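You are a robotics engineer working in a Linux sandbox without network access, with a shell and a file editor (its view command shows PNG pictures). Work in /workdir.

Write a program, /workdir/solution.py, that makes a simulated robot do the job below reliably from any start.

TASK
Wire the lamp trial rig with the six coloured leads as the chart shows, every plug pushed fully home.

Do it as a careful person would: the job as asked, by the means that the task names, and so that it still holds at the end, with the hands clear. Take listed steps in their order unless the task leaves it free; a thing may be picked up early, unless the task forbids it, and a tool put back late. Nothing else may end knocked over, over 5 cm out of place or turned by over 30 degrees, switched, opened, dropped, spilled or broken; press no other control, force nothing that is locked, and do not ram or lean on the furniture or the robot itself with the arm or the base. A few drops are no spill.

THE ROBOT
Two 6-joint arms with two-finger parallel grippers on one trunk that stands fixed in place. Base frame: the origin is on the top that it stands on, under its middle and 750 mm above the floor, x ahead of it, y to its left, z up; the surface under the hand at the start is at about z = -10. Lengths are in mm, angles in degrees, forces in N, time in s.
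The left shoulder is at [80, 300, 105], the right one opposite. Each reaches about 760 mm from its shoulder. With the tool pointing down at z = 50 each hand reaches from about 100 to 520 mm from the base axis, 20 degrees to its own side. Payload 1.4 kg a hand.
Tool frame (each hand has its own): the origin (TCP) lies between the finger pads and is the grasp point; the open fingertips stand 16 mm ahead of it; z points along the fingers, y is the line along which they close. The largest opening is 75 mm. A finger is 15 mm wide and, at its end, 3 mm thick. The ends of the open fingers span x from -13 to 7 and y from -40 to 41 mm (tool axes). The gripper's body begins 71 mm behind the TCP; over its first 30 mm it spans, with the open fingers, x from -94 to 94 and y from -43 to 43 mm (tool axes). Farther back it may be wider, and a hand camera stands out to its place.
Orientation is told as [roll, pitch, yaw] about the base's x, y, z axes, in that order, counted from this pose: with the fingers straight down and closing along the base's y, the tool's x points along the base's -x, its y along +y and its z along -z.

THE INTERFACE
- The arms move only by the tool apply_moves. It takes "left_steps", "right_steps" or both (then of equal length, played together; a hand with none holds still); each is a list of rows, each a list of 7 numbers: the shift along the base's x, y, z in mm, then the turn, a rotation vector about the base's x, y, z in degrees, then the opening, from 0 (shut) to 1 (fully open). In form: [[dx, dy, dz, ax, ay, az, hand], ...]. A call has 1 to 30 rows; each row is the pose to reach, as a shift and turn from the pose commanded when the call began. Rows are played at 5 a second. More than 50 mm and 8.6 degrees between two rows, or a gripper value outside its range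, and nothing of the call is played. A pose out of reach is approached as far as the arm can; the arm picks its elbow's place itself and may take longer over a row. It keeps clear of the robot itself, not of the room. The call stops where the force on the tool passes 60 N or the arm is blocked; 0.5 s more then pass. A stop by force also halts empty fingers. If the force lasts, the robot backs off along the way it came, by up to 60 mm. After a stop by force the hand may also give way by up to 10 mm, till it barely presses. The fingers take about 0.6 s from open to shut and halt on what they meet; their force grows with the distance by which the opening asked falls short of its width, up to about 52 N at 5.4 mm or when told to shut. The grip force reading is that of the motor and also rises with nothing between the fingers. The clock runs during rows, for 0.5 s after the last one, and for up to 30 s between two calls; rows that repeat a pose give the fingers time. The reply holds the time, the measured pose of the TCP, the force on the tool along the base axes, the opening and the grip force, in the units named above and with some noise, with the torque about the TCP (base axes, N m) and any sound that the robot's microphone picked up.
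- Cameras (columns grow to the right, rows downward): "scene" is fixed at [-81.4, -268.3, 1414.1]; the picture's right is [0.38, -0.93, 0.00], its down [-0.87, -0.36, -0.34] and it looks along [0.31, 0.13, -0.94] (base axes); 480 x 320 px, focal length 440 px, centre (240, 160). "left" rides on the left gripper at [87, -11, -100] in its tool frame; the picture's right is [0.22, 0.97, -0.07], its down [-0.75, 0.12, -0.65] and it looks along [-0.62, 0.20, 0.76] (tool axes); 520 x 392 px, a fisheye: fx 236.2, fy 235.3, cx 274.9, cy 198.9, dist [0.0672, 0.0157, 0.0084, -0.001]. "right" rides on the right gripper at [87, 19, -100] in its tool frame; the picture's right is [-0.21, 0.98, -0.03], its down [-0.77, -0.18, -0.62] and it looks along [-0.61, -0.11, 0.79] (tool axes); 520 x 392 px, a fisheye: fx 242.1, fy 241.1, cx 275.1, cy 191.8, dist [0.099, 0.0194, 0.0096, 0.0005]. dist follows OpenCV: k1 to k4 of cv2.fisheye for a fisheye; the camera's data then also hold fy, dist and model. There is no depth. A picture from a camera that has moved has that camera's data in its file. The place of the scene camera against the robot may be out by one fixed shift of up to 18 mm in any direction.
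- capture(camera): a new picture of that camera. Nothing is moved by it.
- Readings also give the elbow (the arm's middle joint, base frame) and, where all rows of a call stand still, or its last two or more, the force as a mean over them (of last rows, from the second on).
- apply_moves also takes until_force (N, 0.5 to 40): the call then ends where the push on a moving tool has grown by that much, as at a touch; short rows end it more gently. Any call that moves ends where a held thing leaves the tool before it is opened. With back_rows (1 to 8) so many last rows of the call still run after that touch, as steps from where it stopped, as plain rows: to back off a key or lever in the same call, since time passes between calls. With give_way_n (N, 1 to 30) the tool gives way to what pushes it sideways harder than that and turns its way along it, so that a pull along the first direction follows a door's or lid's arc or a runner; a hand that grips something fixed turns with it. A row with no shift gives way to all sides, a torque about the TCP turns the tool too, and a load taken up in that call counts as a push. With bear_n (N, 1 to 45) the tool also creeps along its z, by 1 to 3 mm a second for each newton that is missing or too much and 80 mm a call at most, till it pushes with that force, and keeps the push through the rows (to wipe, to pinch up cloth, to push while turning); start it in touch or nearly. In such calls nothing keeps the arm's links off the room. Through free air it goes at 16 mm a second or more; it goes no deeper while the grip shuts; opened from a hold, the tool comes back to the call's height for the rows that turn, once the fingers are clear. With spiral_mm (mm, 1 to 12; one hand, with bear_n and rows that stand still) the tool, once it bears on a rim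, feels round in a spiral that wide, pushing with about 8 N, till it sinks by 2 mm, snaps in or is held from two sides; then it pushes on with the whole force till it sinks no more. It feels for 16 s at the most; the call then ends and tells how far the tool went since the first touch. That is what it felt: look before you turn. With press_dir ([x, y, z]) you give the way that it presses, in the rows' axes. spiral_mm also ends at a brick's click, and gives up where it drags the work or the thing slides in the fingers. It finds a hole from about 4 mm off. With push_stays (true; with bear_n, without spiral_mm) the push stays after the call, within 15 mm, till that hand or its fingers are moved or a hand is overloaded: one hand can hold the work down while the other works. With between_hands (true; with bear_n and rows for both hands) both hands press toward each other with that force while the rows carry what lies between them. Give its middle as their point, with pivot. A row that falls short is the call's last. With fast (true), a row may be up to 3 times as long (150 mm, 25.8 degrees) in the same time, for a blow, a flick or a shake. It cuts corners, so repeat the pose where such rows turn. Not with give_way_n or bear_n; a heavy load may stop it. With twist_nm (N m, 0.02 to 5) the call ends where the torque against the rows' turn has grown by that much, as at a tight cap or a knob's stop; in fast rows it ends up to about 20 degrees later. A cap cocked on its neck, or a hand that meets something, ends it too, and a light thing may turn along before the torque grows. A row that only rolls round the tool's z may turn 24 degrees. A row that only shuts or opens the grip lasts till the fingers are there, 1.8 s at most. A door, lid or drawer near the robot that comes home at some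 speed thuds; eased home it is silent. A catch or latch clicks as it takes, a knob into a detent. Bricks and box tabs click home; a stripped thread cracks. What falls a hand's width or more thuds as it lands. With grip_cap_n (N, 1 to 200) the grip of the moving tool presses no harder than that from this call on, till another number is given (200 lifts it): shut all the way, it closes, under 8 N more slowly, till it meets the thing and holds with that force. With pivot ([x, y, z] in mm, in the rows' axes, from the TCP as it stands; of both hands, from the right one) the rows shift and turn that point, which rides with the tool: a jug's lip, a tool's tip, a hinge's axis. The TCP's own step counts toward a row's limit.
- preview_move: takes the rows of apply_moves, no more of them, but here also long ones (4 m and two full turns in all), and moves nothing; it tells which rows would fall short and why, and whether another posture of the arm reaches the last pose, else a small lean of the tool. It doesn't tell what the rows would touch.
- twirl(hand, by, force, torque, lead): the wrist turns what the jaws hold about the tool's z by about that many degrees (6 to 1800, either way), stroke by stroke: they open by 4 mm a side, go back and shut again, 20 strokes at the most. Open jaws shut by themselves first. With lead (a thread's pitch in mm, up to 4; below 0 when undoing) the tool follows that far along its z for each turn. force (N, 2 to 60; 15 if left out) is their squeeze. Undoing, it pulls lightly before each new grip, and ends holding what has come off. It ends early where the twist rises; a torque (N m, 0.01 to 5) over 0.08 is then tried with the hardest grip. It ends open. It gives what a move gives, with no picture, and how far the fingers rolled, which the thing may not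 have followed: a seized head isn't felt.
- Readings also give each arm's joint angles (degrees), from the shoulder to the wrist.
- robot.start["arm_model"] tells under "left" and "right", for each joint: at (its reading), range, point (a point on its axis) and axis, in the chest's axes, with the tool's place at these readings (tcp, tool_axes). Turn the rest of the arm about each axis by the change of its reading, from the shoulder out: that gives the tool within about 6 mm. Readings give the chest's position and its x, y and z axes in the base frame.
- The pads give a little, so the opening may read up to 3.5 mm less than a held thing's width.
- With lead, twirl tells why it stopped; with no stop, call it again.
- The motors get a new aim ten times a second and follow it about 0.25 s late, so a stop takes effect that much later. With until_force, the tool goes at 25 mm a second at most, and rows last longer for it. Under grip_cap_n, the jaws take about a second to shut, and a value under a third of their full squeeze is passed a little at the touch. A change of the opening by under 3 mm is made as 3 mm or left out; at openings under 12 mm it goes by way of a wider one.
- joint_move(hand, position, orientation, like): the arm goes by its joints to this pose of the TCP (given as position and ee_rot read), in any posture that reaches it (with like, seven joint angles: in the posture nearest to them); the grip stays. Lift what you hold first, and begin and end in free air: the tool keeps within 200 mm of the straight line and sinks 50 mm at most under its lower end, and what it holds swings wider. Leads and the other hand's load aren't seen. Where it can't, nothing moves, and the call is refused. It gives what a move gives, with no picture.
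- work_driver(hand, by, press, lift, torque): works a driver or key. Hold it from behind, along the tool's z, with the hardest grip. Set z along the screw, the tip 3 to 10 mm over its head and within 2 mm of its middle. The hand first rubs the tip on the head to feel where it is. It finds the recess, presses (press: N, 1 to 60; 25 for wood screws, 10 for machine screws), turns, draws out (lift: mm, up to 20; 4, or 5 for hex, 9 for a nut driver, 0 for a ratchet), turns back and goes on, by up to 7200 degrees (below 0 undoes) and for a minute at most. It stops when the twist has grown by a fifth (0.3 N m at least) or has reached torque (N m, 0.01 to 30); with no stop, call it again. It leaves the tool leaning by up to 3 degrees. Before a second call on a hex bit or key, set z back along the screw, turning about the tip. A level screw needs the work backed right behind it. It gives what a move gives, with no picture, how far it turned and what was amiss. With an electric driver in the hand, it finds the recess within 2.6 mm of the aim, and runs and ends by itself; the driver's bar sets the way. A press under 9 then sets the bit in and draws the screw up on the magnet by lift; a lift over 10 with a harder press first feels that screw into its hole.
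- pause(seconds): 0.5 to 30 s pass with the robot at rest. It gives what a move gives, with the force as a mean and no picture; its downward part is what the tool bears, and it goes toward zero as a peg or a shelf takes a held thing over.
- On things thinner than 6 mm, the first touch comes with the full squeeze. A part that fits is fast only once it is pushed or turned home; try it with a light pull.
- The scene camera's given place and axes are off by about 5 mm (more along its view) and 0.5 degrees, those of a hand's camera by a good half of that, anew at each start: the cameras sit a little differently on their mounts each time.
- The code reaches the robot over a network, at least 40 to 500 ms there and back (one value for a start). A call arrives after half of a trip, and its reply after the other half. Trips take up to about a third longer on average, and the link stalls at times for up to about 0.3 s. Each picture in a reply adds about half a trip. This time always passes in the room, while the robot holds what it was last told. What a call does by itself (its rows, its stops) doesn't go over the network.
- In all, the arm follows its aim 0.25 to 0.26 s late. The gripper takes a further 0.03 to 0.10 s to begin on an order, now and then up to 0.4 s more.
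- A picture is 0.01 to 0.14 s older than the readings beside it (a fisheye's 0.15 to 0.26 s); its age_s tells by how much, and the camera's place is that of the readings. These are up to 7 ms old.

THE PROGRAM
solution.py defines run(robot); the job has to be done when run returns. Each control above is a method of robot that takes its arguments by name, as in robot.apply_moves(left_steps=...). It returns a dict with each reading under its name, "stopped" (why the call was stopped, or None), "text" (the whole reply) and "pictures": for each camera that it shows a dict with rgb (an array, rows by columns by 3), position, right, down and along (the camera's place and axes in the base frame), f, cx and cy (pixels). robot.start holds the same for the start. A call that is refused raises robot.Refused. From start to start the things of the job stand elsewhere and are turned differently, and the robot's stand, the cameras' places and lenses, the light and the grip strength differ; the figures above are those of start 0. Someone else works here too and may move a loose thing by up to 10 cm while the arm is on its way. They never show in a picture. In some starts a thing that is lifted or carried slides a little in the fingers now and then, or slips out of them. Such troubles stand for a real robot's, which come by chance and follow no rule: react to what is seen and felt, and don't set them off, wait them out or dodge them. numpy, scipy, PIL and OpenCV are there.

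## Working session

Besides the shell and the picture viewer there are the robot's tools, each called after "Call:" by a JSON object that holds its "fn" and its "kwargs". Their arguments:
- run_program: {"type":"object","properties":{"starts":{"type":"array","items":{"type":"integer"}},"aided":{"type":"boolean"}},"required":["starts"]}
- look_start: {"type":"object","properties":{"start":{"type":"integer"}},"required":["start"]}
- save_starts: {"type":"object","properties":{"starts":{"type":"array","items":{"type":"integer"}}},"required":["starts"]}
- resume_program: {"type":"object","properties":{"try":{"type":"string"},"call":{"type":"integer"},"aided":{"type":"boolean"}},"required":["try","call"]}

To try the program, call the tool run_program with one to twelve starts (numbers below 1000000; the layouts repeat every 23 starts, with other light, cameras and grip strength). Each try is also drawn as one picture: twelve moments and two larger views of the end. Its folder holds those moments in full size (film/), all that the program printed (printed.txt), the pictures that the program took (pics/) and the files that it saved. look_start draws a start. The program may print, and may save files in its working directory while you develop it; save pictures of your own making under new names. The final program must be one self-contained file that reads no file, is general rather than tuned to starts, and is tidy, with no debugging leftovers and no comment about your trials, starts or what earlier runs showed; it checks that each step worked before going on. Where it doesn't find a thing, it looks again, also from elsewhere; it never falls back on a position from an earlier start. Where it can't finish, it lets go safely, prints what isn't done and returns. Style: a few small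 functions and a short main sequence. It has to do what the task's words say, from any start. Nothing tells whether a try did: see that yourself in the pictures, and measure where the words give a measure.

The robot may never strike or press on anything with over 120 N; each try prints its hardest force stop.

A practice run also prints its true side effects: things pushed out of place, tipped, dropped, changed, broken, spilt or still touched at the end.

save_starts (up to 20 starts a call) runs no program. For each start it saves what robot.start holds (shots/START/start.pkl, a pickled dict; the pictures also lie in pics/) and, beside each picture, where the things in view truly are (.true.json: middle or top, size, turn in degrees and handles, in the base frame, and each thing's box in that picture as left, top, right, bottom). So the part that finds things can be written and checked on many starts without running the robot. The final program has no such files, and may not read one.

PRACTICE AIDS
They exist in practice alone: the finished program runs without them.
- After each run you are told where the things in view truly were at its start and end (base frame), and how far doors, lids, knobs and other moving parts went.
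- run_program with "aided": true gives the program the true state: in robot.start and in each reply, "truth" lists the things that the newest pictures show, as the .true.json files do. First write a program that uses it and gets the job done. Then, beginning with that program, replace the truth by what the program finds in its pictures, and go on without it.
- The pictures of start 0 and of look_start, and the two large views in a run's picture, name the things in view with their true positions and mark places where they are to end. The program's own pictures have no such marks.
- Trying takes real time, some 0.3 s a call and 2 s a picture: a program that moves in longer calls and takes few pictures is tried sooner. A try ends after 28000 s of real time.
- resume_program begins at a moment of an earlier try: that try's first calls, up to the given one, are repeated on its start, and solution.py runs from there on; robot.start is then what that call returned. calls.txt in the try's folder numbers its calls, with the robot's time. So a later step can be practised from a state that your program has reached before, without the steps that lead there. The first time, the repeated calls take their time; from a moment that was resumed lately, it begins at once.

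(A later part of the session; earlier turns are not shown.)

```bash
cd /workdir && cat src/a_geometry.py src/b_rig.py
```

```text
"""Wires the lamp trial rig. Lengths are in mm, angles in degrees; poses are 4 x 4 matrices."""
import itertools
import math
import re
from collections import namedtuple
from contextlib import suppress

import cv2
import numpy as np
from scipy.cluster.hierarchy import fclusterdata
from scipy.interpolate import interp1d
from scipy.optimize import least_squares
from scipy.spatial.distance import cdist
from scipy.spatial.transform import Rotation

# ---------------------------------------------------------------- geometry

X, Y, Z = np.eye(3)


def frame(position=(0, 0, 0), axes=np.eye(3)):
    pose = np.eye(4)
    pose[:3, :3], pose[:3, 3] = axes, position
    return pose


def turn(axis, angle):
    """The pose that turns about x (0), y (1) or z (2)."""
    i, j = (axis + 1) % 3, (axis + 2) % 3
    pose = np.eye(4)
    pose[i, i] = pose[j, j] = math.cos(math.radians(angle))
    pose[j, i] = math.sin(math.radians(angle))
    pose[i, j] = -pose[j, i]
    return pose


def nudge(six):
    return frame(six[:3]) @ turn(2, six[5]) @ turn(1, six[4]) @ turn(0, six[3])


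def apply(pose, points):
    return np.asarray(points) @ pose[:3, :3].T + pose[:3, 3]


inv = np.linalg.inv


def length(vectors):
    return np.sqrt(np.einsum("...i,...i", vectors, vectors))


def unit(vectors):
    return vectors / (length(vectors)[..., None] + 1e-9)


def heading(vector):
    return math.degrees(math.atan2(vector[1], vector[0]))


def level(headings):
    angles = np.radians(headings)
    return np.stack([np.cos(angles), np.sin(angles), 0 * angles], -1)


def grid(*axes):
    return np.stack(np.meshgrid(*axes, indexing="ij"), -1)


def box(pose, low, high, rounding=0):
    """A box, grown to all sides by rounding."""
    return inv(pose @ frame(np.add(low, high) / 2)), np.subtract(high, low) / 2, rounding


def box_distance(boxes, points):
    """From each point to the nearest box; below 0 inside."""
    beyond = np.array([abs(apply(into, points)) - half for into, half, _ in boxes])
    distances = length(np.maximum(beyond, 0)) + np.minimum(beyond.max(-1), 0)
    return (distances.T - [rounding for _, _, rounding in boxes]).T.min(0)


def ball_gap(these, those):
    return (cdist(these[:, :3], those[:, :3]) - these[:, 3:] - those[:, 3]).min()


class View:
    """A picture together with the pose of the camera that took it."""

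    def __init__(self, picture):
        self.rgb = picture["rgb"]
        axes = np.array([picture[key] for key in ("right", "down", "along")]).T
        self.pose = frame(picture["position"], Rotation.from_matrix(axes).as_matrix())
        self.focal = np.array([picture["f"], picture.get("fy", picture["f"])])
        self.centre = np.array([picture["cx"], picture["cy"]]) - 0.5
        self.fisheye = picture.get("dist") if picture.get("model") == "fisheye" else None

    def pixels(self, points):
        local = apply(inv(self.pose), points)
        off_axis = length(local[..., :2]) + 1e-9
        angle = np.minimum(np.arctan2(off_axis, local[..., 2]), 1.5)
        if self.fisheye is None:
            radius = np.tan(angle)
        else:
            radius = angle * np.polyval([*self.fisheye[::-1], 1], angle ** 2)
        return self.centre + self.focal * local[..., :2] * (radius / off_axis)[..., None]

    def sample(self, image, points):
        """The image's values at a 2-d array of points in the room; 0 outside the picture."""
        return cv2.remap(image, self.pixels(points).astype(np.float32), None, cv2.INTER_LINEAR)


# ---------------------------------------------------------------- the arms' build

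# Joints: base yaw, shoulder, elbow, wrist pitch, wrist yaw, roll; all counted as on the right arm.
FEET = {"left": np.array([60., 300, 0]), "right": np.array([60., -300, 0])}
UPPER_ARM, FOREARM, WRIST, HAND = (0, 0, 264), (245, 0, 60), (74, 0, 0), (44, 0, 166.3)
SHOULDER = (20, 0, 105)


def links(joints):
    """Poses of shoulder, elbow, wrist pitch joint, wrist centre and tool, from the arm's foot."""
    shoulder = turn(2, joints[0]) @ frame(SHOULDER)
    elbow = shoulder @ turn(1, joints[1]) @ frame(UPPER_ARM)
    pitch = elbow @ turn(1, joints[2] - 90) @ frame(FOREARM)
    wrist = pitch @ turn(1, joints[3]) @ frame(WRIST)
    tool = wrist @ turn(2, joints[4]) @ turn(0, joints[5]) @ turn(1, 90) @ frame(HAND)
    return np.array([shoulder, elbow, pitch, wrist, tool])


def joints_for(tool):
    """The joint angles that put the tool at this pose from the arm's foot, or None."""
    x, y, z = tool[:3, 3] - tool[:3, :3] @ HAND
    yaw = heading((x, y))
    hand = turn(2, -yaw) @ tool @ turn(1, -90)
    pitch = math.atan2(-hand[2, 0], hand[0, 0])
    ahead = math.hypot(x, y) - SHOULDER[0] - WRIST[0] * math.cos(pitch)
    above = z - SHOULDER[2] + WRIST[0] * math.sin(pitch)
    upper, fore = UPPER_ARM[2], math.hypot(*FOREARM)
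    cosine = (ahead ** 2 + above ** 2 - upper ** 2 - fore ** 2) / (2 * upper * fore)
    if abs(cosine) > 1:
        return None
    bend = math.acos(cosine)
    shoulder = math.atan2(ahead, above) - math.atan2(fore * math.sin(bend), upper + fore * cosine)
    elbow = bend + math.atan2(FOREARM[2], FOREARM[0])
    return np.degrees([math.radians(yaw), shoulder, elbow, pitch + math.pi / 2 - shoulder - elbow,
                       math.asin(np.clip(hand[1, 0], -1, 1)), math.atan2(-hand[1, 2], hand[1, 1])])


def levers(joints, point):
    """How a point of the tool moves with each joint, in mm per radian."""
    shoulder, elbow, pitch, wrist, tool = links(joints)
    axes = [Z, shoulder[:3, 1], elbow[:3, 1], pitch[:3, 1], wrist[:3, 2], tool[:3, 2]]
    pivots = np.array([np.eye(4), shoulder, elbow, pitch, wrist, wrist])[:, :3, 3]
    return np.cross(axes, apply(tool, point) - pivots)


def hand_balls():
    """Balls (x, y, z, radius) that outline the fingers, the gripper's body and the camera."""
    balls = [(-44, 0, -130, 40), (-44, 0, -166, 42), (87, 12, -103, 22), (87, -12, -103, 22), (45, 0, -105, 20)]
    for z, front, side in ((11, -3, 14), (-8, -20, 20), (-29, -38, 28), (-44, -56, 36), (-60, -92, 30)):
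        balls += [(x, y, z, 3) for x in (4, front) for y in (-side, side)]
    balls += [(-44 + 44 * x, 38 * y, z, 6) for x, y, _ in level(np.arange(0, 360, 30)) for z in (-77, -100)]
    return np.array(balls)


HAND_BALLS = hand_balls()
LINK_RADII = [40, 36, 36, 36, 36, 44] + [40] * 6 + [30, 42]


def arm_balls(foot, joints):
    """Balls that outline upper arm, forearm, the wrist's motor and the hand, in that order."""
    shoulder, elbow, pitch, wrist, tool = foot @ links(joints)
    centres = [np.linspace(shoulder[:3, 3], elbow[:3, 3], 6), np.linspace(apply(elbow, (60, 0, 60)), pitch[:3, 3], 6),
               apply(wrist, [(-45, 0, 42), (0, 0, 66)]), apply(tool, HAND_BALLS[:, :3])]
    return np.c_[np.vstack(centres), np.r_[LINK_RADII, HAND_BALLS[:, 3]]]


def own_gap(balls):
    """Between the hand and its own upper arm."""
    return ball_gap(balls[len(LINK_RADII):], balls[:6])


# ---------------------------------------------------------------- the rig

# The rig's axes: to the right along its front, into the sockets, up; from the middle of the sockets' row.
MODULES = {  # middle, width, depth, top, colour
    "SUPPLY": (-374.6, 85, 85, 77, (55, 95, 150)), "SURGE": (-264.7, 85, 60, 45, (180, 165, 45)),
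    "DUSK": (-166.5, 63, 60, 45, (115, 120, 130)), "DRIVER": (-1.4, 214, 70, 45, (185, 185, 190)),
    "WARM": (190.8, 67, 85, 45, (185, 185, 185)), "COOL": (282.8, 67, 85, 45, (185, 185, 185)),
    "AMBER": (374.8, 67, 85, 45, (185, 185, 185))}
SOCKETS = {"SUPPLY OUT": 0, "SURGE IN": -20, "SURGE OUT": 20, "DUSK OUT": 0,  # from the module's middle
           "DRIVER IN": -84, "DRIVER DIM": -44, "DRIVER 1": 2, "DRIVER 2": 42, "DRIVER 3": 82,
           "WARM IN": 0, "COOL IN": 0, "AMBER IN": 0}
CHART = {"brown": ("SUPPLY OUT", "SURGE IN"), "black": ("SURGE OUT", "DRIVER IN"),
         "purple": ("DUSK OUT", "DRIVER DIM"), "red": ("DRIVER 1", "COOL IN"),
         "yellow": ("DRIVER 2", "WARM IN"), "white": ("DRIVER 3", "AMBER IN")}
WORD_SIZES = {"OUT": (30.5, 10.5), "IN": (15.5, 13), "DIM": (29.5, 12.5), "1": (5.5, 13.5),
              "2": (9, 12), "3": (8.5, 11.5), "SUPPLY": (53, 10), "SURGE": (53, 10.5),
              "DUSK": (49.5, 12.5), "DRIVER": (53, 10), "WARM": (53, 12.5), "COOL": (52.5, 13),
              "AMBER": (53, 10.5)}
SOCKET_HEIGHT, PLATE, HALF_BENCH = 35, 6.5, 690
BOARD = frame(111 * Y) @ turn(0, -19)  # that bears the chart
BOARD_STRIPES = {118: (200, 160, 40), 160: (175, 50, 50), 201: (115, 75, 160), 243: (55, 55, 55), 285: (125, 85, 65)}
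FINE = 0.5  # mm per pixel of a flattened view of the rig's front


def word_image(word):
    canvas = np.zeros((120, 100 * len(word)), np.uint8)
    cv2.putText(canvas, word, (15, 90), cv2.FONT_HERSHEY_SIMPLEX, 3, 255, 12)
    x, y, w, h = cv2.boundingRect(canvas)
    size = [round(side / FINE) for side in WORD_SIZES[word]]
    return cv2.resize(canvas[y:y + h, x:x + w], size, interpolation=cv2.INTER_AREA) / 255


def front_marks():
    """Of each hole and word on the rig's front: its module's middle, its place from there, its look."""
    steps = np.arange(-4.5, 4.6, FINE)
    marks = [(module, (0, 0, 34.5), word_image(module)) for module in MODULES]
    for name, across in SOCKETS.items():
        module, word = name.split()
        marks += [(module, (across - 1.3 * (word == "1"), 0, 16.1), word_image(word))]
    marks = [(module, place, look if module == "SUPPLY" else -look) for module, place, look in marks]
    marks += [(name.split()[0], (across, 0, 0), -1. * (length(grid(steps, steps)) < 3.3)) for name, across in SOCKETS.items()]
    return [(MODULES[module][0] * X, np.array(place), cv2.GaussianBlur(np.pad(look, 5).astype(np.float32), (0, 0), 1.8))
            for module, place, look in marks]


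MARKS = front_marks()


class Rig(namedtuple("Rig", "pose size")):
    """size: how large the modules are against their listed measures."""

    def points(self, middles, places):
        return apply(self.pose, middles + self.size * np.asarray(places))

    def socket(self, name):
        """The mouth of a socket, with the axes of a plug that points into it."""
        return self.pose @ frame((MODULES[name.split()[0]][0] + self.size * SOCKETS[name]) * X) @ turn(2, 90)

    def bench(self):
        return self.pose[2, 3] - self.size * SOCKET_HEIGHT - PLATE

    def boxes(self):
        """The modules, the dusk sensor, the plate under them, the chart behind and the bench's two posts."""
        parts = [(middle, (-width / 2, 0, -50), (width / 2, depth, top)) for middle, width, depth, top, _ in MODULES.values()]
        parts += [(MODULES["DUSK"][0], (-18, 10, 0), (18, 50, 67)), (0, (-440, -10, -50), (440, 95, -SOCKET_HEIGHT))]
        boxes = [box(self.pose @ frame(middle * X), *self.size * np.array(corners)) for middle, *corners in parts]
        boxes += [box(self.pose @ BOARD, (-215, -3, -50), (245, 40, 440))]
        return boxes + [box(self.pose @ frame(across * X), (-42, 280, -50), (42, 365, 1000)) for across in (-708, 732)]


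def rig_at(x, y, z, yaw, size):
    return Rig(frame((x, y, z)) @ turn(2, yaw - 90), size)


def tints(rgb):
    """Brightness and two hues, on a scale on which a change of the light is only a shift."""
    mix = np.array([[.2, .2, .2], [1, 1, -2], [-2, 2, 0]], np.float32)
    return np.log(np.asarray(rgb, np.float32) + 15) @ mix.T


def colour_sketch():
    """Points on and around the rig, with their colours."""
    dots = []
    for middle, width, depth, top, colour in MODULES.values():
        for across in middle + np.linspace(-.3, .3, 3) * width:
            dots += [((across, .25 * depth, top), colour), ((across, .75 * depth, top), colour),
                     ((across, 0, -12), colour)]
    dots += [((across, back, -SOCKET_HEIGHT), (45, 45, 45)) for across in (-320, -120, 123, 138, 237, 329)
             for back in (5, 25)]
    dots += [((across, back, -SOCKET_HEIGHT - PLATE), (95, 135, 130)) for across in range(-400, 401, 50)
             for back in (-30, -60)]
    dots += [((across, back, -SOCKET_HEIGHT - PLATE), (95, 135, 130)) for across in (-480, 480) for back in (-20, 20)]
    for up, colour in BOARD_STRIPES.items():
        dots += [(apply(BOARD, (across, 0, up)), colour) for across in (-50, 60)]
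        dots += [(apply(BOARD, (across, 0, up - 21)), (195, 195, 195)) for across in (-180, -100, 110, 190)]
    return np.array([place for place, _ in dots]), tints([colour for _, colour in dots])


def spot_rig(views, masks):
    """A first guess of the rig's place, where its colours agree best with what the masks leave of the pictures."""
    places, wanted = colour_sketch()
    images = [np.dstack([cv2.GaussianBlur(tints(view.rgb), (0, 0), 1.5), mask]) for view, mask in zip(views, masks)]

    def agreement(origins, yaw):
        points = origins[:, None] + apply(turn(2, yaw - 90), places)
        total = 0
        for view, image in zip(views, images):
            sampled = view.sample(image, points)
            seen = sampled[..., 3:] > 250
            count = seen.sum(1, keepdims=True) + 1e-6
            found, sought = ((part - (part * seen).sum(1, keepdims=True) / count) * seen * (2.5, 1, 1)
                             for part in (sampled[..., :3], wanted))
            spread = np.sqrt(((found ** 2).sum((1, 2)) + 5) * ((sought ** 2).sum((1, 2)) + 5))
            total = total + np.maximum((found * sought).sum((1, 2)) / spread, 0) ** 2 * count.ravel()
        return total.max(), *origins[total.argmax()], yaw

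    origins = grid(np.arange(150, 700, 15.), np.arange(-450, 450, 15.), [35]).reshape(-1, 3)
    _, x, y, z, yaw = max(agreement(origins, yaw) for yaw in range(-75, 76, 3))
    origins = grid(x + np.arange(-20, 21, 4), y + np.arange(-20, 21, 4), [z]).reshape(-1, 3)
    return rig_at(*max(agreement(origins, yaw + by) for by in range(-3, 4))[1:], 1)


def peak(scores):
    """The highest score and its place, between the pixels, from the middle of the array."""
    i, j = np.unravel_index(scores[1:-1, 1:-1].argmax(), np.subtract(scores.shape, 2))
    near = scores[i:i + 3, j:j + 3]
    if near.max() > near[1, 1]:
        return 0, np.zeros(2)
    between = [(line[0] - line[2]) / (2 * (line[0] - 2 * line[1] + line[2]) - 1e-9) for line in (near[:, 1], near[1])]
    return near[1, 1], np.array([i + 1, j + 1]) + between - (np.array(scores.shape) - 1) / 2


def find_marks(view, rig, reach, marks=MARKS):
    """The marks seen within reach of where they are expected: module's middle, place, and ray from the camera."""
    grey = cv2.cvtColor(view.rgb, cv2.COLOR_RGB2GRAY).astype(np.float32)
    eye = apply(inv(rig.pose), view.pose[:3, 3])
    found = []
    for middle, place, look in marks:
        distance = length(eye - middle - place)
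        if -eye[1] < distance * max(.35, distance / 560):
            continue
        rows, columns = (np.arange(n + round(2 * reach / FINE)) * FINE for n in look.shape)
        window = rig.points(middle, place + grid(rows.mean() - rows, [0], columns - columns.mean())[:, 0, :, ::-1])
        score, (down, right) = peak(cv2.matchTemplate(view.sample(grey, window), look, cv2.TM_CCOEFF_NORMED))
        if score > (0.88 if place[2] == 0 else 0.75):
            seen = rig.points(middle, place + FINE * np.array([right, 0, -down]))
            found.append((middle, place, unit(apply(inv(view.pose), seen))))
    return np.array(found).reshape(-1, 3, 3)


def find_names(view, rig, reach):
    """Of the marks only the modules' names, which can't be mistaken, sought at several depths."""
    return np.vstack([find_marks(view, Rig(rig.pose @ frame(depth * Y), rig.size), reach, MARKS[:len(MODULES)])
                      for depth in np.linspace(-.6, .6, 5) * reach])
```

```bash
cd /workdir && cat src/c_plugs.py src/d_arm.py
```

```text
# ---------------------------------------------------------------- seeing plugs

# A plug's axes: toward its pin, to the left, up; from the middle of its body.
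RADIUS, HALF_BODY, PIN = 6.5, 12.2, 9
TIP = frame((HALF_BODY + PIN) * X)
Plug = namedtuple("Plug", "colour pose score")
LEAD_TINTS = {"brown": (-.22, .92, -1.1), "black": (-.33, .11, -.35), "purple": (-.08, -.8, -1.1),  # against the bench
              "red": (-.28, 1.25, -2.3), "yellow": (0, 2.35, -.84), "white": (.33, .22, -.44)}
LIKELY, SURE = .58, .78  # scores of a plug
MAP_STEP = 2
BENCH_MAP = grid(np.arange(-200., 720, MAP_STEP), np.arange(-850., 850, MAP_STEP), [0])[:, :, 0]


def apart(plug, other):
    return length((plug.pose - other.pose)[:3, 3])


def on_map(image, points):
    cells = np.clip(((points - BENCH_MAP[0, 0])[..., :2] / MAP_STEP).round(), 0, np.subtract(image.shape, 1)).astype(int)
    return image[cells[..., 0], cells[..., 1]]


def outline(grow):
    """Points round a plug's body as it is seen: along it, beside it, toward the end's visible rim."""
    radius, half = RADIUS + grow, HALF_BODY + grow
    arc = np.radians([20, 45, 70, 90, 110, 135, 160])
    front = np.c_[np.full(7, half), radius * np.cos(arc), radius * np.sin(arc)]
    sides = grid(np.linspace(-10, 10, 4), [-radius, radius], [0]).reshape(-1, 3)
    return np.vstack([front, -front[[0, 1, 5, 6]], sides])


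def sample_plugs(view, image, centres, axes, points):
    """The image's values at such points, for many guesses of a plug."""
    sight = centres - view.pose[:3, 3]
    beside = unit(np.cross(axes, sight))
    rim = np.cross(axes, beside) * np.sign((axes * sight).sum(-1, keepdims=True))
    return view.sample(image, centres[:, None] + points @ np.stack([axes, beside, rim], 1))


def fit_lying_plug(view, image, colour, ground, centre):
    """The pose, near centre and at its height, at which a plug of this colour best explains the image."""
    from_ground = np.minimum(length(image - ground), max(length(colour - ground), 1.3))
    likeness = 1 / (1 + ((length(image - colour) + .02) / (from_ground + .02)) ** 4)
    parts = [(np.outer([-18, -22, -26, -30, -34], X), .3), (np.outer([20, 25, 29, 33], X), -.3),
             (outline(-4), .4), (outline(-1.2), .6), (outline(1.2), -.6), (outline(3.5), -.4)]
    points = np.vstack([part for part, _ in parts])
    weights = np.concatenate([np.full(len(part), weight / len(part) / 1.3) for part, weight in parts])
    best = np.array([[*centre, 0]])
    for shifts, turns, kept in ((np.arange(-14, 15, 2), np.arange(-180, 180, 15), 16),
                                (np.arange(-2, 2.1, 1), np.arange(-8, 9, 4), 3),
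                                (np.arange(-.6, .7, .3), np.arange(-2, 3), 1)):
        guesses = (best[:, None] + grid(shifts, shifts, [0], turns).reshape(-1, 4)).reshape(-1, 4)
        values = sample_plugs(view, likeness, guesses[:, :3], level(guesses[:, 3]), points)
        scores = values @ weights - .18 * values[:, -8:].reshape(-1, 4, 2).mean(1).max(1)  # neither side goes on
        best = guesses[np.argsort(-scores)[:kept]]
    return frame(best[0, :3]) @ turn(2, best[0, 3]), scores.max()


def sample_outline(view, image, pose, grow):
    return sample_plugs(view, image, pose[None, :3, 3], pose[None, :3, 0], outline(grow))[0]


def colour_name(contrast):
    miss, name = min((length(contrast - strength * np.array(tint)), name) for name, tint in LEAD_TINTS.items()
                     for strength in np.arange(.8 if name == "red" else .65, 1.3, .05))  # a faint red is brown
    return name if miss < .5 * length(contrast) > .13 else None


def see_held(views, tip):
    """The pose of the held plug's tip in the tool's axes, by the edges of its body's two ends."""
    images = [cv2.GaussianBlur(tints(view.rgb) * np.float32([2, .5, .5]), (0, 0), .6) for view in views]
    body, radius = tip @ inv(TIP), views[-1].opening / 2 + .3
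    ups = np.arange(-10, 10.1, .25)
    shifts = grid([0], np.arange(-1.5, 1.6, .25), ups)[0]

    def edge(end, angles):
        inner, outer = (shifts.reshape(-1, 1, 3) + end * X + level(angles)[:, ::-1] * (radius + by) for by in (-.5, .5))
        steps = [view.sample(image, apply(view.tool @ body, inner)) - view.sample(image, apply(view.tool @ body, outer))
                 for view, image in zip(views, images)]
        return (length(steps) / (length(steps) + .15)).mean((0, 2)).reshape(shifts.shape[:2])

    eye = (inv(views[-1].tool @ body) @ views[-1].pose)[0, 3]
    rear, front = (edge(end, range(0, 360, 12) if end * eye > 0 else range(-50, 51, 10)) for end in (-HALF_BODY, HALF_BODY))
    scores = rear[:, :, None] + .5 * front[:, None] - .001 * ups[:, None] ** 2 - .015 * abs(ups[:, None] - ups)
    side, low, high = np.unravel_index(scores.argmax(), scores.shape)
    pitch = heading((2 * HALF_BODY, ups[low] - ups[high]))
    return body @ frame((shifts[side, low] + shifts[side, high]) / 2) @ turn(1, pitch) @ TIP


def gripper_mask(view):
    """255 where the picture shows the room, 0 where it shows the camera's own gripper or nothing."""
    mask = np.where(cv2.blur(view.rgb, (9, 9)).max(-1) > 8, 255, 0).astype(np.uint8)
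    half = view.opening / 2
    finger = np.array([(7, half, 16), (7, half + 4, 16), (7, half + 14, -20), (7, half + 27, -50),
                       (7, half + 27, -70), (7, half, -70), (-58, half, -42)])
    body = (level(range(0, 360, 15)) * 55 + [[[-44, 0, -62]], [[-44, 0, -150]]]).reshape(-1, 3)
    for part in (finger, finger * (1, -1, 1), body):
        cv2.fillConvexPoly(mask, cv2.convexHull(view.pixels(apply(view.tool, part)).astype(np.int32)), 0)
    return mask


def ball_mask(view, balls):
    """0 where these balls are in the picture, else 255."""
    mask = np.full(view.rgb.shape[:2], 255, np.uint8)
    radii = (balls[:, 3] + 10) * view.focal[0] / length(balls[:, :3] - view.pose[:3, 3])
    for (x, y), radius in zip(view.pixels(balls[:, :3]), radii):
        cv2.circle(mask, (round(x), round(y)), round(radius), 0, -1)
    return mask


def in_sight(view, plane, boxes):
    """Which points of the bench's map the picture shows, near enough and with nothing before them."""
    eye, height = view.pose[:3, 3], plane[0, 0, 2]
    seen = view.sample(gripper_mask(view), plane)
    for into, half, rounding in boxes:
        corners = apply(inv(into), grid(*np.outer(half + rounding, (-1, 1))).reshape(-1, 3))
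        corners[:, 2] = np.maximum(corners[:, 2], height)
        stretch = (eye[2] - height) / np.maximum(eye[2] - corners[:, 2:], 10)
        shadow = ((eye + (corners - eye) * stretch) - plane[0, 0])[:, 1::-1] / MAP_STEP
        cv2.fillConvexPoly(seen, cv2.convexHull(shadow.astype(np.int32)), 0)
    return (seen > 250) & (length(plane - eye) < min(2.6 * (eye[2] - height), 380))


def strength_of(colour, contrast):
    """How strongly a lead's colour shows at each point of a map of contrasts."""
    return np.maximum(3 * contrast @ unit(np.array(LEAD_TINTS[colour])) - 2 * length(contrast), 0)


def blobs(contrast):
    """Cells of the map at which something thick has the colour of a lead."""
    cells = []
    for colour in LEAD_TINTS:
        thick = cv2.GaussianBlur(cv2.erode(strength_of(colour, contrast), None), (0, 0), 2.5)
        cells += [cell for cell in np.argwhere((thick == cv2.dilate(thick, np.ones((9, 9)))) & (thick > .1))
                  if all(length(cell - other) > 3 for other in cells)]
    return cells


def find_lead(contrast, colour):
    """Poses, at the map's height, along the stretches of a lead that lie free."""
    strengths = {name: cv2.GaussianBlur(strength_of(name, contrast), (0, 0), .8) for name in LEAD_TINTS}
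    image, anything = strengths[colour] / length(LEAD_TINTS[colour]), np.max([*strengths.values()], 0) > .3
    spots, headings = BENCH_MAP[image > .25][::3], range(0, 180, 15)
    patch = grid(range(-16, 17, 4), [0, -8, 8, -11, 11, -14, 14], [0])[:, :, 0]
    strips = spots[:, None, None, None] + [apply(turn(2, angle), patch) for angle in headings]
    values, alone = on_map(image, strips), on_map(anything, strips[..., 1:, :]).sum((-1, -2)) < 3
    scores = (values[..., 0] - values[..., 1:3].max(-1)).min(-1) * alone
    poses = [frame(spots[i]) @ turn(2, headings[j]) for i, j in enumerate(scores.argmax(1)) if scores[i, j] > .2
             and max(strengths, key=lambda name: on_map(strengths[name], strips[i, j, :, 0]).sum()) == colour]
    if len(poses) < 4:
        return []
    groups = fclusterdata([pose[:3, 3] for pose in poses], 60, "distance")
    return np.array(poses)[groups == np.bincount(groups).argmax()]


def find_plugs(view, plane, seen):
    """The plugs that lie on the bench, and a map of contrasts to the bare bench."""
    image, flat = tints(view.rgb), cv2.medianBlur(view.sample(view.rgb, plane), 3)
    around = cv2.blur(flat * (1. * seen[..., None]), (45, 45)) / (cv2.blur(1. * seen, (45, 45))[..., None] + 1e-6)
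    flat[~seen] = around[~seen]
    bench = tints(cv2.medianBlur(flat, 41))
    contrast = (tints(flat) - bench) * seen[..., None]
    plugs = []
    for i, j in blobs(contrast):
        colour = tints(np.median(flat[max(i - 2, 0):i + 3, max(j - 2, 0):j + 3], (0, 1)))
        pose, _ = fit_lying_plug(view, image, colour, bench[i, j], plane[i, j])
        colour, shadow = (np.median(sample_outline(view, image, pose, grow), 0) for grow in (-4, 2.5))
        name = colour_name(colour - bench[i, j])
        if name and np.mean(sample_outline(view, gripper_mask(view), pose, 2.5) > 0) > .85:
            plugs.append(Plug(name, *fit_lying_plug(view, image, colour, shadow, pose[:3, 3])))
    return [plug for plug in plugs if plug.score > LIKELY and on_map(seen, plug.pose[:3, 3])], contrast


# ---------------------------------------------------------------- moving an arm

LOWEST, HIGHEST = np.array([[-143, -80, 22, -85, -85, -115], [143, 110, 168, 85, 85, 115]])
STIFFNESS = np.radians([80, 80, 80, 10, 10, 10]) * 1000  # N mm per degree
SWEEP = np.array([6, 6, 5, 4, 3, 1.5])  # how far each joint moves the hand, in mm per degree
HAND_WEIGHT_AT = (-30, 0, -105)
FULL_OPENING = 75
# Spread of: joint zeros, camera mount, foot pose, sag per metre of lever, play.
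ERROR_SPREAD = np.array([[2, 2, 2, 2, 2, 2], [3, 3, 3, .3, .3, .3], [3, 3, 3, 1, 1, .1],
                         [.1, 1, 1, 5, 5, 5], [.2, .05, .05, .1, .1, .1]])


class Trouble(Exception):
    """A step did not work out."""


def loads(joints):
    """The lever of the hand's weight on each joint, in metres."""
    return levers(joints, HAND_WEIGHT_AT)[:, 2] / 1000


def friction(joints):
    """How far each joint comes to rest short of its aim."""
    return (.25, .1, .4, .7, .7, .55) + abs(loads(joints)) * (0, 2.4, 1.4, 0, 0, 0)


def rows_needed(path, shift, angle):
    """For each step of a path of joint angles, if the tool goes by this shift or angle in a row."""
    tools = np.array([links(joints)[-1] for joints in path])
    steps = inv(tools[:-1]) @ tools[1:]
    turns = np.degrees(Rotation.from_matrix(steps[:, :3, :3]).magnitude())
    return np.max([length(steps[:, :3, 3]) / shift, turns / angle, abs(np.diff(path, axis=0)).max(1) / (1.5 * angle)], 0)


def parking_posture(rig, foot):
    """A posture that is swung as far aside as the rig and its bench allow."""
    for yaw, *bends in [(80, 10, 88, 77)] + [(yaw, -25, 125, 65) for yaw in (60, 40, 20)]:
        sweep = [np.array([share * yaw * np.sign(foot[1]), *bends, 0, 0]) for share in np.linspace(.5, 1, 6)]
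        balls = np.vstack([arm_balls(frame(foot), joints) for joints in sweep])
        if min(box_distance(rig.boxes(), balls[:, :3]) - balls[:, 3]) > 45:
            break
    return sweep[-1]


class Arm:
    """Joint angles are those of the motors; poses are where the tool truly is."""

    def __init__(self, robot, name):
        self.robot, self.name, self.reply = robot, name, robot.start
        self.errors = np.zeros_like(ERROR_SPREAD)
        self.mount = inv(self.read_pose()) @ View(robot.start["pictures"][name]).pose
        self.joints = self.aim = joints_for(frame(-FEET[name]) @ self.read_pose())
        self.play = np.zeros(6)
        self.opening = FULL_OPENING
        self.aim_is_known = False
        self.heard = ""
        self.tip = None  # pose of the held plug's tip in the tool's axes
        self.taken_at = None  # pose of the tool when it took what it holds
        self.parked = self.joints
        self.barred = []  # postures at which the arm was held up

    def call(self, control, **arguments):
        try:
            return getattr(self.robot, control)(**arguments)
        except self.robot.Refused as refusal:
            raise Trouble(f"{control} was refused: {refusal}") from refusal

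    def reading(self, key):
        return np.array(self.reply[f"{self.name}_{key}"])

    def read_pose(self):
        return nudge([*self.reading("position"), *self.reading("ee_rot")]) @ turn(1, 180)

    def note(self, read_pose):
        joints = joints_for(frame(-FEET[self.name]) @ read_pose)
        self.play = np.clip(self.play + (joints - self.joints) / .15, -1, 1)
        self.joints = joints

    def foot(self):
        return frame(FEET[self.name]) @ nudge(self.errors[2])

    def bias(self, joints):
        return self.errors[0] + self.errors[3] * loads(joints)

    def pose_at(self, joints, play=0):
        return self.foot() @ links(joints + self.bias(joints) + self.errors[4] * play)[-1]

    def pose(self):
        return self.pose_at(self.joints, self.play)

    def balls(self, joints):
        balls = arm_balls(self.foot(), joints + self.errors[0])
        if self.tip is None:
            return balls
        return np.vstack([balls, [*(self.pose_at(joints) @ self.tip)[:3, 3], RADIUS]])

    def solve(self, pose, margin=0):
        """The joint angles for a pose, or None if it is out of reach."""
        joints = joints_for(inv(self.foot()) @ pose)
        if joints is None:
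            return None
        joints = joints - self.bias(joints)
        return joints if np.all((LOWEST + margin < joints) & (joints < HIGHEST - margin)) else None

    def reach(self, pose):
        joints = self.solve(pose, margin=-4)
        if joints is None:
            raise Trouble(f"the {self.name} arm can't reach")
        return joints

    def place_view(self, view):
        view.tool = self.pose_at(view.joints, view.play)
        view.pose = view.tool @ self.mount @ nudge(self.errors[1])
        return view

    def look(self):
        return self.view(self.call("capture", camera=self.name))

    def view(self, reply):
        view = View(reply["pictures"][self.name])
        self.note(view.pose @ inv(self.mount))
        view.arm, view.joints, view.play, view.opening = self, self.joints, self.play, self.reading("width")
        return self.place_view(view)

    def rows(self, aims):
        start, tools = links(self.aim)[-1], np.array([links(aim)[-1] for aim in aims])
        turns = Rotation.from_matrix(tools[:, :3, :3] @ start[:3, :3].T).as_rotvec(degrees=True)
        for before, after in zip(turns, turns[1:]):
            if length(after - before) > 180:  # past half a turn
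                after -= 360 * unit(after)
        openings = np.full(len(aims), self.opening / FULL_OPENING)
        return {f"{self.name}_steps": np.c_[tools[:, :3, 3] - start[:3, 3], turns, openings].tolist()}

    def refused_rows(self, aims):
        """The rows for these aims that the robot, which keeps clear of itself, would not play; and why."""
        text = self.call("preview_move", **self.rows(aims))["text"]
        return [int(row) for row in re.findall(r"\d+", text.split("(")[0])], text

    def may_follow(self, path):
        aims, parts = self.aims_for(path), len(path) // 30 + 1
        return not any(self.refused_rows(aims[part::parts])[0] for part in range(parts))

    def play_aims(self, aims, pace=1):
        """Gives the motors these joint angles as their aims, one for each row; long steps take more rows."""
        corners = np.array([self.aim, *np.clip(aims, LOWEST - 2.5, HIGHEST + 2.5)])
        aims = np.vstack([np.linspace(start, end, int(rows / pace) + 2)[1:] for start, end, rows
                          in zip(corners, corners[1:], rows_needed(corners, 45, 8))])
        for part in np.split(aims, range(30, len(aims), 30)):
            self.reply = self.call("apply_moves", **self.rows(part), fast=pace > 1)
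            self.note(self.read_pose())
            self.aim = part[-1]
            self.heard += str(self.reply.get("heard", ""))
            if self.reply["stopped"] or "out of reach" in self.reply["text"]:
                self.aim, self.aim_is_known = self.joints, False
                if "row 1: joint" in self.reply["text"]:  # pushed past its end, from where no row is played
                    self.renew_aim()
                raise Trouble(f"the {self.name} arm stopped: {self.reply['stopped'] or 'out of reach'}")

    def aims_for(self, path):
        """For a list of joint angles, aims that lie beyond each by what the friction takes."""
        aims, last, ways = [], self.joints, np.clip((self.aim - self.joints) / friction(self.joints), -1, 1)
        for joints in path:
            moving = abs(joints - last) > .1
            ways, last = np.where(moving, np.sign(joints - last), ways), np.where(moving, joints, last)
            aims.append(np.clip(joints + ways * (friction(joints) - self.errors[4]), LOWEST - 2.5, HIGHEST + 2.5))
        return aims

    def follow(self, path, rest=3):
        aims = self.aims_for(path)
        self.play_aims(aims + aims[-1:] * rest)

    def go_warily(self, path, rest):
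        """Follows a path; where something holds the arm up, it backs off and bars that place."""
        way_back = np.array([*path[::-1], self.joints])
        try:
            self.follow(path, rest)
        except Trouble:
            if re.search("blocked|force", self.reply["stopped"] or ""):
                here = length(way_back - self.joints).argmin()
                self.barred.append((way_back[max(here - 1, 0)] + self.joints) / 2)
                self.follow(way_back[min(here + 1, len(path)):][:2])
            raise

    def arc(self, goal, bulge, step):
        """A path to these joint angles whose middle lies by bulge beside the straight way, or None."""
        between = (self.joints + goal) / 2
        ends = self.pose()[:3, 3], self.pose_at(goal)[:3, 3]
        via = sum(ends) / 2 + bulge
        middle = self.solve(frame(via, self.pose_at(between)[:3, :3]), margin=-3)
        if middle is None:
            return None
        shares = np.linspace(0, 1, 21)[:, None]
        path = self.joints + shares * (goal - self.joints) + 4 * shares * (1 - shares) * (middle - between)
        path = np.clip(path, LOWEST - 2.5, HIGHEST + 2.5)
        rows = np.r_[0, np.cumsum(rows_needed(path, step, 6))]
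        return interp1d(rows, path, axis=0)(np.linspace(0, rows[-1], int(rows[-1]) + 2)[1:])

    def slide(self, pose, step=15, rest=3):
        """A short straight move."""
        goal = self.reach(pose)
        path = self.arc(goal, 0, step)
        self.follow(np.linspace(self.joints, goal, 12) if path is None else path, rest)

    def run_up(self, pose, way):
        """Backs off, then comes along this way to a pose with every joint on the move, so that none sticks."""
        goal = self.reach(pose)
        stroke = goal - self.reach(frame(-way) @ pose)
        stroke = np.sign(stroke) * np.maximum(abs(stroke), .8)
        back = np.clip(1 + (self.pose() - pose)[:3, 3] @ way / (way @ way), 0, .7)
        self.follow([self.joints - back * stroke] * 2 + [goal - stroke, *np.linspace(goal - stroke, goal, 7)], rest=2)

    def push(self, rest, force):
        """Pushes for a moment with the held plug's tip, then aims at rest again."""
        self.play_aims([rest + levers(self.joints, self.tip[:3, 3]) @ force / STIFFNESS] * 3 + [rest] * 3, pace=2)

    def grip(self, opening):
        self.opening = opening
        self.play_aims([self.aim] * 3)

    def renew_aim(self):
        """Rows count from the last aim; a move by joints to about where the arm stands makes that known."""
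        joints = np.clip(self.joints, LOWEST, HIGHEST)
        tool = frame(FEET[self.name]) @ links(joints)[-1] @ turn(1, 180)
        angles = Rotation.from_matrix(tool[:3, :3]).as_euler("xyz", degrees=True)
        self.reply = self.call("joint_move", hand=self.name, position=tool[:3, 3].tolist(), orientation=angles.tolist())
        self.aim, self.aim_is_known = joints, True
        self.note(self.read_pose())
```

```bash
cd /workdir && cat src/e_cell.py src/f_plan.py
```

```text
# ---------------------------------------------------------------- the work place

FLOOR = 25  # height over the bench that is left to the leads
OPEN = 27  # opening of the fingers around a plug
STAND = [box(frame(), -20 * Z, 32 * Z, 54), box(frame(), 0 * Z, 95 * Z, 32), box(frame(), -40 * X, 1400 * Z, 18)]
STAND += [box(frame(foot), (-44, -110, -20), (44, 110, 3)) for foot in FEET.values()]
STAND += [box(frame(foot), 0 * Z, 70 * Z, 33) for foot in FEET.values()]


def first_look(arms, start):
    scene, views = View(start["pictures"]["scene"]), [arm.view(start) for arm in arms]
    balls = np.vstack([arm.balls(arm.joints) for arm in arms])
    return spot_rig([scene, *views], [ball_mask(scene, balls), *map(gripper_mask, views)])


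class Cell:
    """The two arms, the rig, and what is known to be in its sockets."""

    def __init__(self, robot):
        self.arms = [Arm(robot, name) for name in FEET]
        self.rig = first_look(self.arms, robot.start)
        for arm in self.arms:
            arm.parked = parking_posture(self.rig, FEET[arm.name])
        self.filled, self.hints, self.views, self.laid = set(), {}, [], []
        self.plugs, self.clutter, self.contrast = [], np.full(BENCH_MAP.shape[:2], .2), 0 * BENCH_MAP
        self.margin = 30  # that the arms keep from everything on their way
        self.snap_force = 30  # by which a pin that is on its hole has begun to sink
        self.random = np.random.default_rng(0)

    def note_bench(self, view):
        """Renews the list of loose plugs and the map of clutter; tells which points were seen well."""
        plane = BENCH_MAP + (self.rig.bench() + RADIUS) * Z
        seen = in_sight(view, plane, self.obstacles()) & (abs(apply(inv(self.rig.pose), plane)[..., 0]) < HALF_BENCH)
        well_seen = cv2.erode(seen.astype(np.uint8), np.ones((19, 19))) > 0
        if well_seen.any():
            found, contrast = find_plugs(view, plane, seen)
            self.contrast[seen], self.clutter[seen] = contrast[seen], length(contrast[seen]) > .25
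            earlier = [plug for plug in self.plugs
                       if not on_map(well_seen, plug.pose[:3, 3]) or any(apart(plug, new) < 6 for new in found)]
            self.plugs = []
            for plug in sorted(found + earlier, key=lambda plug: -plug.score):
                if all(apart(plug, kept) > (22 if plug.colour == kept.colour else 10) for kept in self.plugs):
                    self.plugs.append(plug)
        return well_seen

    def obstacles(self):
        return self.rig.boxes() + STAND + [box(self.rig.socket(name), -34 * X, 0 * X, 8) for name in self.filled]

    def other(self, arm):
        return self.arms[1 - self.arms.index(arm)]

    def clearance(self, arm, path, floor=FLOOR):
        """The gap between the arm and everything else, for each posture of a path."""
        balls = np.array([arm.balls(joints) for joints in path])
        centres, radii = balls[:, 3:, :3], balls[:, 3:, 3]
        fixed = np.minimum(box_distance(self.obstacles(), centres), centres[..., 2] - self.rig.bench() - floor)
        other = self.other(arm).balls(self.other(arm).parked)
        return np.min([(fixed - radii).min(1), [min(ball_gap(each, other) - 35, own_gap(each)) for each in balls],
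                       *(length((path - joints) * SWEEP) - 15 for joints in arm.barred)], 0)

    def fits(self, arm, pose, gap, floor=FLOOR):
        """The joint angles for a pose at which the arm keeps clear, or None."""
        joints = arm.solve(pose)
        return joints if joints is not None and self.clearance(arm, [joints], floor) >= gap else None

    def may_take(self, arm, *postures):
        """Whether the robot lets the arm go through these postures and bend its elbow a little more."""
        aims = [*np.linspace(arm.aim, postures[0], 10)[1:-1], *postures, postures[-1] + (0, 0, 1.5, 0, 0, 0)]
        rows, why = arm.refused_rows(aims)
        if "other arm" in why:
            self.park(self.other(arm))
            rows, why = arm.refused_rows(aims)
        return not rows or rows[-1] <= 8 or rows[0] <= 6 and "another posture" in why

    def routes(self, arm, goal, step):
        """First the least bent ways that keep the margin, or gain it soon if they start or end closer."""
        first, last = self.clearance(arm, [arm.joints, goal]) - 2
        narrow = []
        for size in np.linspace(0, 200, 150):
            path = arm.arc(goal, size * unit(self.random.normal(size=3) + Z / 2), step)
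            if path is not None:
                gain = 3 * np.arange(len(path))
                wanted = np.minimum(np.minimum(first + gain, last + gain[::-1]), self.margin)
                lack = (wanted - self.clearance(arm, path)).max()
                if lack <= 0:
                    yield path
                elif lack < self.margin / 2:
                    narrow.append((lack, size, path))
        yield from (path for _, _, path in sorted(narrow))

    def travel(self, arm, goal, step=35, rest=3):
        """Only one arm is out at a time."""
        if goal is not arm.parked:
            self.park(self.other(arm))
        routes = self.routes(arm, goal, step)
        path = next(routes, None)
        if path is None:
            raise Trouble(f"no free way for the {arm.name} arm")
        if not arm.may_follow(path):
            path = next(filter(arm.may_follow, itertools.islice(routes, 7, None, 8)), path)
        arm.go_warily(path, rest)
        if not arm.aim_is_known:
            with suppress(Trouble):
                arm.renew_aim()

    def park(self, arm):
        if abs(arm.joints - arm.parked).max() > 5:
            self.travel(arm, arm.parked, rest=0)


# ---------------------------------------------------------------- measuring the rig and the arms

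def softened(misses, scale):
    """Residuals in which those far beyond scale count for little."""
    size = length(misses)[:, None] / scale + 1e-9
    return (misses / scale * np.sqrt(np.log1p(size ** 2)) / size).ravel()


def mark_misses(view, rig, marks):
    return (unit(apply(inv(view.pose), rig.points(marks[:, 0], marks[:, 1]))) - marks[:, 2]) * view.focal[0]


def viewpoints(cell, arm, count):
    """Postures, as unlike as can be, from which the arm's camera sees the rig's front."""
    found = []
    for _ in range(3000):
        across, back, up, swing, tilt = cell.random.uniform((-450, -240, 30, -95, -10), (450, -70, 120, 95, 40))
        pose = cell.rig.pose @ frame((across, back, up)) @ turn(2, 90 + swing) @ turn(1, 180 - tilt)
        if len(found) < 150 and abs(across - 1.5 * swing) < 430 and length(pose[:2, 3] - FEET[arm.name][:2]) < 500:
            joints = cell.fits(arm, pose, gap=35)
            found += [] if joints is None else [joints]
    chosen = found[:1]
    while len(chosen) < min(count, len(found)):
        chosen.append(found[cdist(found, chosen).min(1).argmax()])
    return sorted(chosen, key=lambda joints: joints[5] - joints[0])


def fit_errors(cell, tolerance):
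    """Finds the rig's place and size and the arms' errors that best explain the marks in all views."""
    spread = np.r_[50, 50, 15, 5, .04, ERROR_SPREAD.ravel(), ERROR_SPREAD.ravel()]
    expected = np.r_[cell.rig.pose[:3, 3], heading(cell.rig.pose[:, 1]), 1, np.zeros(2 * ERROR_SPREAD.size)]

    def residuals(numbers):
        cell.rig = rig_at(*numbers[:5])
        for arm, errors in zip(cell.arms, numbers[5:].reshape(2, -1, 6)):
            arm.errors = errors.copy()
        misses = np.vstack([mark_misses(view.arm.place_view(view), cell.rig, view.marks) for view in cell.views])
        return np.r_[softened(misses, tolerance), (numbers - expected) / spread]

    start = np.r_[expected[:4], cell.rig.size, np.ravel([arm.errors for arm in cell.arms])]
    residuals(least_squares(residuals, start, x_scale=spread, max_nfev=7).x)


def recognise_rig(cell):
    """Fits ever more closely; tells how many marks in a view lie just where the fit puts them, for the worse arm."""
    for arm in cell.arms:
        arm.errors = np.zeros_like(ERROR_SPREAD)
    for reach, tolerance in ((70, 25), (30, 10), (15, 4), (8, 2), (5, 1)):
        for view in cell.views:
            view.marks = (find_names if reach > 20 else find_marks)(view.arm.place_view(view), cell.rig, reach)
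        fit_errors(cell, tolerance)
    return min(np.mean([np.sum(length(mark_misses(view, cell.rig, view.marks)) < 2)
                        for view in cell.views if view.arm is arm]) for arm in cell.arms)


def calibrate(cell):
    """Looks at the rig's front from many postures of each arm, and again if too little was recognised."""
    for enough in (5, 4, 3):
        for arm in cell.arms:
            arm.opening = OPEN
            for joints in viewpoints(cell, arm, 12):
                with suppress(Trouble):
                    cell.travel(arm, joints)
                    cell.views.append(arm.look())
        if recognise_rig(cell) > enough:
            cell.margin = 15
            for view in cell.views:
                cell.note_bench(view)
            return
    raise Trouble("the rig was not recognised")


def open_holes(cell, marks):
    """The sockets whose holes are among these marks."""
    points = cell.rig.points(marks[:, 0], marks[:, 1])
    return {name for name in SOCKETS if np.any(length(points - cell.rig.socket(name)[:3, 3]) < 1)}


def check_sockets(cell):
    """Looks again from where the empty sockets were seen; one whose hole still shows is not filled."""
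    unchecked = {name for view in cell.views for name in open_holes(cell, view.marks)}
    while unchecked:
        view = max(cell.views, key=lambda view: len(open_holes(cell, view.marks) & unchecked))
        unchecked -= open_holes(cell, view.marks)
        cell.travel(view.arm, view.joints)
        cell.filled -= open_holes(cell, find_marks(view.arm.look(), cell.rig, 5))


def see_socket(cell, view, name):
    """Where a socket is against the hand, by the marks around it."""
    marks = find_marks(view, cell.rig, 12)

    def rig(six):
        return Rig(view.tool @ nudge(six) @ inv(view.tool) @ cell.rig.pose, cell.rig.size)

    def residuals(six):
        return np.r_[softened(mark_misses(view, rig(six), marks), .7), six / (4, 4, 4, .5, .5, .5)]

    return rig(least_squares(residuals, np.zeros(6)).x).socket(name)


# ---------------------------------------------------------------- choosing how to take a plug

HOVER = frame(60 * Z)
ONTO_BENCH = frame(-6 * Z)
# grip: the tool's pose in the plug's axes; lean: the hand's turn about the plug as it is pushed in;
# room: how far the plug is drawn back from the socket for its run-up.
Grasp = namedtuple("Grasp", "arm grip lean room", defaults=[0, 0])


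def grip_pose(tilt, back=0, flip=0):
    """The fingertips at the plug's underside, back mm behind its middle, the hand tilted back by tilt."""
    underside = frame((-back, 0, -RADIUS)) @ turn(2, flip)
    return underside @ turn(1, 180 - tilt) @ frame((-1 - 5 * np.sign(tilt), 0, -15))


PLUGGING_GRIPS = [grip_pose(tilt, back=7) for tilt in (36, 40)]
REVERSED_GRIPS = [grip_pose(tilt, back=5, flip=180) for tilt in (0, -10)]  # need no room behind, but see no socket
LEANS = [0], [-20, 20], [-40, 40], [-55, 55]
MOVING_GRIPS = [grip_pose(tilt, flip=flip) for tilt in (0, 20, -20, 35, -35) for flip in (0, 180)]


def is_reversed(grasp):
    return grasp.grip[1, 1] < 0


def taking_posture(cell, grasp, pose, ask=False):
    """The joint angles with which a plug that lies at this pose is gripped, or None; ask: also ask the robot."""
    for lift, gap, floor in ((frame(), 3, -8), (HOVER, 6, FLOOR)):
        above = cell.fits(grasp.arm, lift @ pose @ grasp.grip, gap, floor)
        if above is None or own_gap(arm_balls(frame(), above)) < 12:
            return None
    joints = grasp.arm.solve(ONTO_BENCH @ pose @ grasp.grip)
    return None if ask and joints is not None and not cell.may_take(grasp.arm, *np.linspace(above, joints, 4)) else joints


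def plugging_pose(cell, grasp, socket, place=None):
    """The tool's pose with the plug's tip at this place from the socket, else where the socket is first looked at."""
    tip = cell.rig.socket(socket) @ frame(place or (-grasp.room, 0, 28))
    return tip @ turn(0, grasp.lean) @ inv(TIP) @ grasp.grip


def plugging_grasps(cell, socket):
    """The plainest grasps with which a plug can be pushed into this socket, the nearer arm first."""
    def works(grasp):
        *poses, beyond = (plugging_pose(cell, grasp, socket, place)
                          for place in (None, (-grasp.room - 6, 0, 0), (PIN, 0, 0), (20, 0, 40)))
        postures = [cell.fits(grasp.arm, pose, gap=3) for pose in poses] + [grasp.arm.solve(beyond, margin=5)]
        return all(joints is not None for joints in postures) and cell.may_take(grasp.arm, *postures[:2])

    arms = sorted(cell.arms, key=lambda arm: length(FEET[arm.name] - cell.rig.socket(socket)[:3, 3]))
    for grips, room, leans in itertools.product((PLUGGING_GRIPS, REVERSED_GRIPS), (20, 12, 6), LEANS):
        grasps = list(filter(works, itertools.starmap(Grasp, itertools.product(arms, grips, leans, [room]))))
        if grasps:
            return grasps
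    raise Trouble(f"{socket} is out of reach")


def moving_grasps(cell, pose):
    """The grasps with which something that lies at this pose can be taken, each with its posture."""
    grasps = itertools.starmap(Grasp, itertools.product(cell.arms, MOVING_GRIPS))
    postures = [(grasp, taking_posture(cell, grasp, pose, ask=True)) for grasp in grasps]
    return [(grasp, joints) for grasp, joints in postures if joints is not None]


def swing(cell, pose, side):
    """How far a plug is turned away from the rig, counted the way round that leaves its lead unlooped.

    side is 1 for the lead's left end and -1 for its right one."""
    return (heading(pose[:3, 0]) - heading(cell.rig.pose[:, 1]) - 90 * side + 180) % 360 - 180 + 90 * side


def turns_by(start, end, angle):
    """Whether the hand, between these postures, turns by that angle and not the other way round."""
    return start is not None and end is not None and abs((end - start) @ (1, 0, 0, 0, 0, -1) - angle) < 180


def carrying_grasp(cell, starts, place, angle):
    """The first of these grasps with which the hand can go on to this place, turning by angle, or None."""
    for grasp, start in starts:
        end = taking_posture(cell, grasp, place)
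        if turns_by(start, end, angle) and cell.may_take(grasp.arm, end):
            return grasp


def in_bow(cell, colour, spots, spare=0):
    """Which spots lie between the rig and the bow that this lead makes once it is wired."""
    left, right = (cell.rig.socket(name)[:3, 3] for name in CHART[colour])
    local = (spots - (left + right) / 2) @ cell.rig.pose[:3, :2]
    return length(local / (length(right - left) / 2 + 20 + spare, 140 + spare)) < 1


def fenced_in(cell, spots):
    """Which spots lie behind a wired lead; a plug lifted from there would be threaded through it."""
    return sum(in_bow(cell, colour, spots) * (cell.filled >= set(ends)) * 1 for colour, ends in CHART.items()) > 0


def roomy(cell, spots):
    """Which spots lie in the open before the rig."""
    from_foot = np.min([length(spots - foot) for foot in FEET.values()], 0)
    before_rig = (apply(inv(cell.rig.pose), spots)[:, 1] < -70) & ~fenced_in(cell, spots)
    return before_rig & (160 < from_foot) & (from_foot < 500) & (length(spots) > 140) & (spots[:, 0] > 30)


def places_to_lay(cell, plug, socket, side, anchor):
    """Places for a plug and the turn to each; first those that are bare and bend its lead gently."""
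    start, mouth = plug.pose[:3, 3], cell.rig.socket(socket)[:3, 3]
    spots = start + cell.random.uniform((-300, -300, 0), (300, 300, 0), (4000, 3))
    swings = cell.random.uniform(-150, 150, len(spots))
    turns = swings - swing(cell, plug.pose, side)
    bent = apply(plug.pose, 140 * (np.sinc(turns / 360)[:, None] * level(turns / 2) - X))
    costs = length(spots - bent) + .6 * abs(turns) + 1500 * on_map(cv2.blur(cell.clutter, (35, 35)), spots)
    for earlier in cell.laid[:-1]:  # places at which it didn't stay
        costs += 200 * (length(spots - earlier) < 100)
    allowed = roomy(cell, spots)
    if anchor is not None:
        allowed &= length(spots - anchor) < max(length(start - anchor), length(mouth - anchor))
    return [(frame(spots[i], plug.pose[:3, :3]) @ turn(2, turns[i]), turns[i]) for i in np.argsort(costs) if allowed[i]]


def ways_to_plug(cell, plug, socket, side):
    for grasp in plugging_grasps(cell, socket):
        start = taking_posture(cell, grasp, plug.pose)
        end = grasp.arm.solve(plugging_pose(cell, grasp, socket))
        if turns_by(start, end, -swing(cell, plug.pose, side)) and cell.may_take(grasp.arm, start):
            yield plug_in, grasp, plug, socket


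def ways_to_move(cell, plug, socket, side, anchor):
    """Ways to lay a plug where it can be taken to its socket, if possible even after it has swung back."""
    def suits(place, spare, ask):
        swung = (place @ frame(-30 * X) @ turn(2, by) @ frame(30 * X) for by in (-spare, spare, 0))
        return all(any(taking_posture(cell, grasp, pose, ask) is not None for grasp in later) for pose in swung)

    starts, later = moving_grasps(cell, plug.pose), plugging_grasps(cell, socket)
    places = places_to_lay(cell, plug, socket, side, anchor) if starts else []
    for spare, (place, angle) in itertools.product((25, 5), places):
        grasp = suits(place, spare, ask=False) and carrying_grasp(cell, starts, place, angle)
        if grasp and suits(place, spare, ask=True):
            yield move_plug, grasp, plug, place


def ways_to_drag(cell, colour, plug, anchor):
    """Ways to draw a plug into the open by its lead; plug is None if it is hidden."""
    if plug:
        for back in (90, 200):
            look_at(cell, apply(plug.pose, -back * X))
        near = length(BENCH_MAP - apply(plug.pose, -120 * X)) < 170
    else:
        near = length(BENCH_MAP - np.mean([cell.rig.socket(name)[:3, 3] for name in CHART[colour]], 0)) < 550
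    near &= (box_distance(cell.obstacles(), BENCH_MAP) > 12) & ~fenced_in(cell, BENCH_MAP)
    if anchor is not None:
        near &= length(BENCH_MAP - anchor) > 100  # nearer to its socket the lead hangs in the air
    poses = [frame((cell.rig.bench() + RADIUS) * Z) @ pose for pose in find_lead(cell.contrast * near[..., None], colour)]
    if not poses:
        return
    start = cell.rig.pose[:3, 3] if anchor is None else anchor
    end = (plug.pose if plug else max(poses, key=lambda pose: length(pose[:3, 3] - start)))[:3, 3]
    for pose in sorted(poses, key=lambda pose: abs(length(pose[:3, 3] - end) - 70))[::4]:
        spots = pose[:3, 3] + cell.random.uniform((-200, -200, 0), (200, 200, 0), (400, 3))
        pulls = length(spots - end) - length(pose[:3, 3] - end)
        costs = length(spots - pose[:3, 3]) - .7 * pulls - 200 * roomy(cell, end + pulls[:, None] * unit(spots - end))
        allowed = (pulls > 70) & roomy(cell, spots)
        if anchor is not None:
            allowed &= length(spots - anchor) < max(length(pose[:3, 3] - anchor), 130)
        starts = moving_grasps(cell, pose) if allowed.any() else []
        for place in (frame(spots[i], pose[:3, :3]) for i in np.argsort(costs) if allowed[i]):
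            grasp = carrying_grasp(cell, starts, place, 0)
            if grasp:
                yield drag_lead, grasp, pose, place
                break
```

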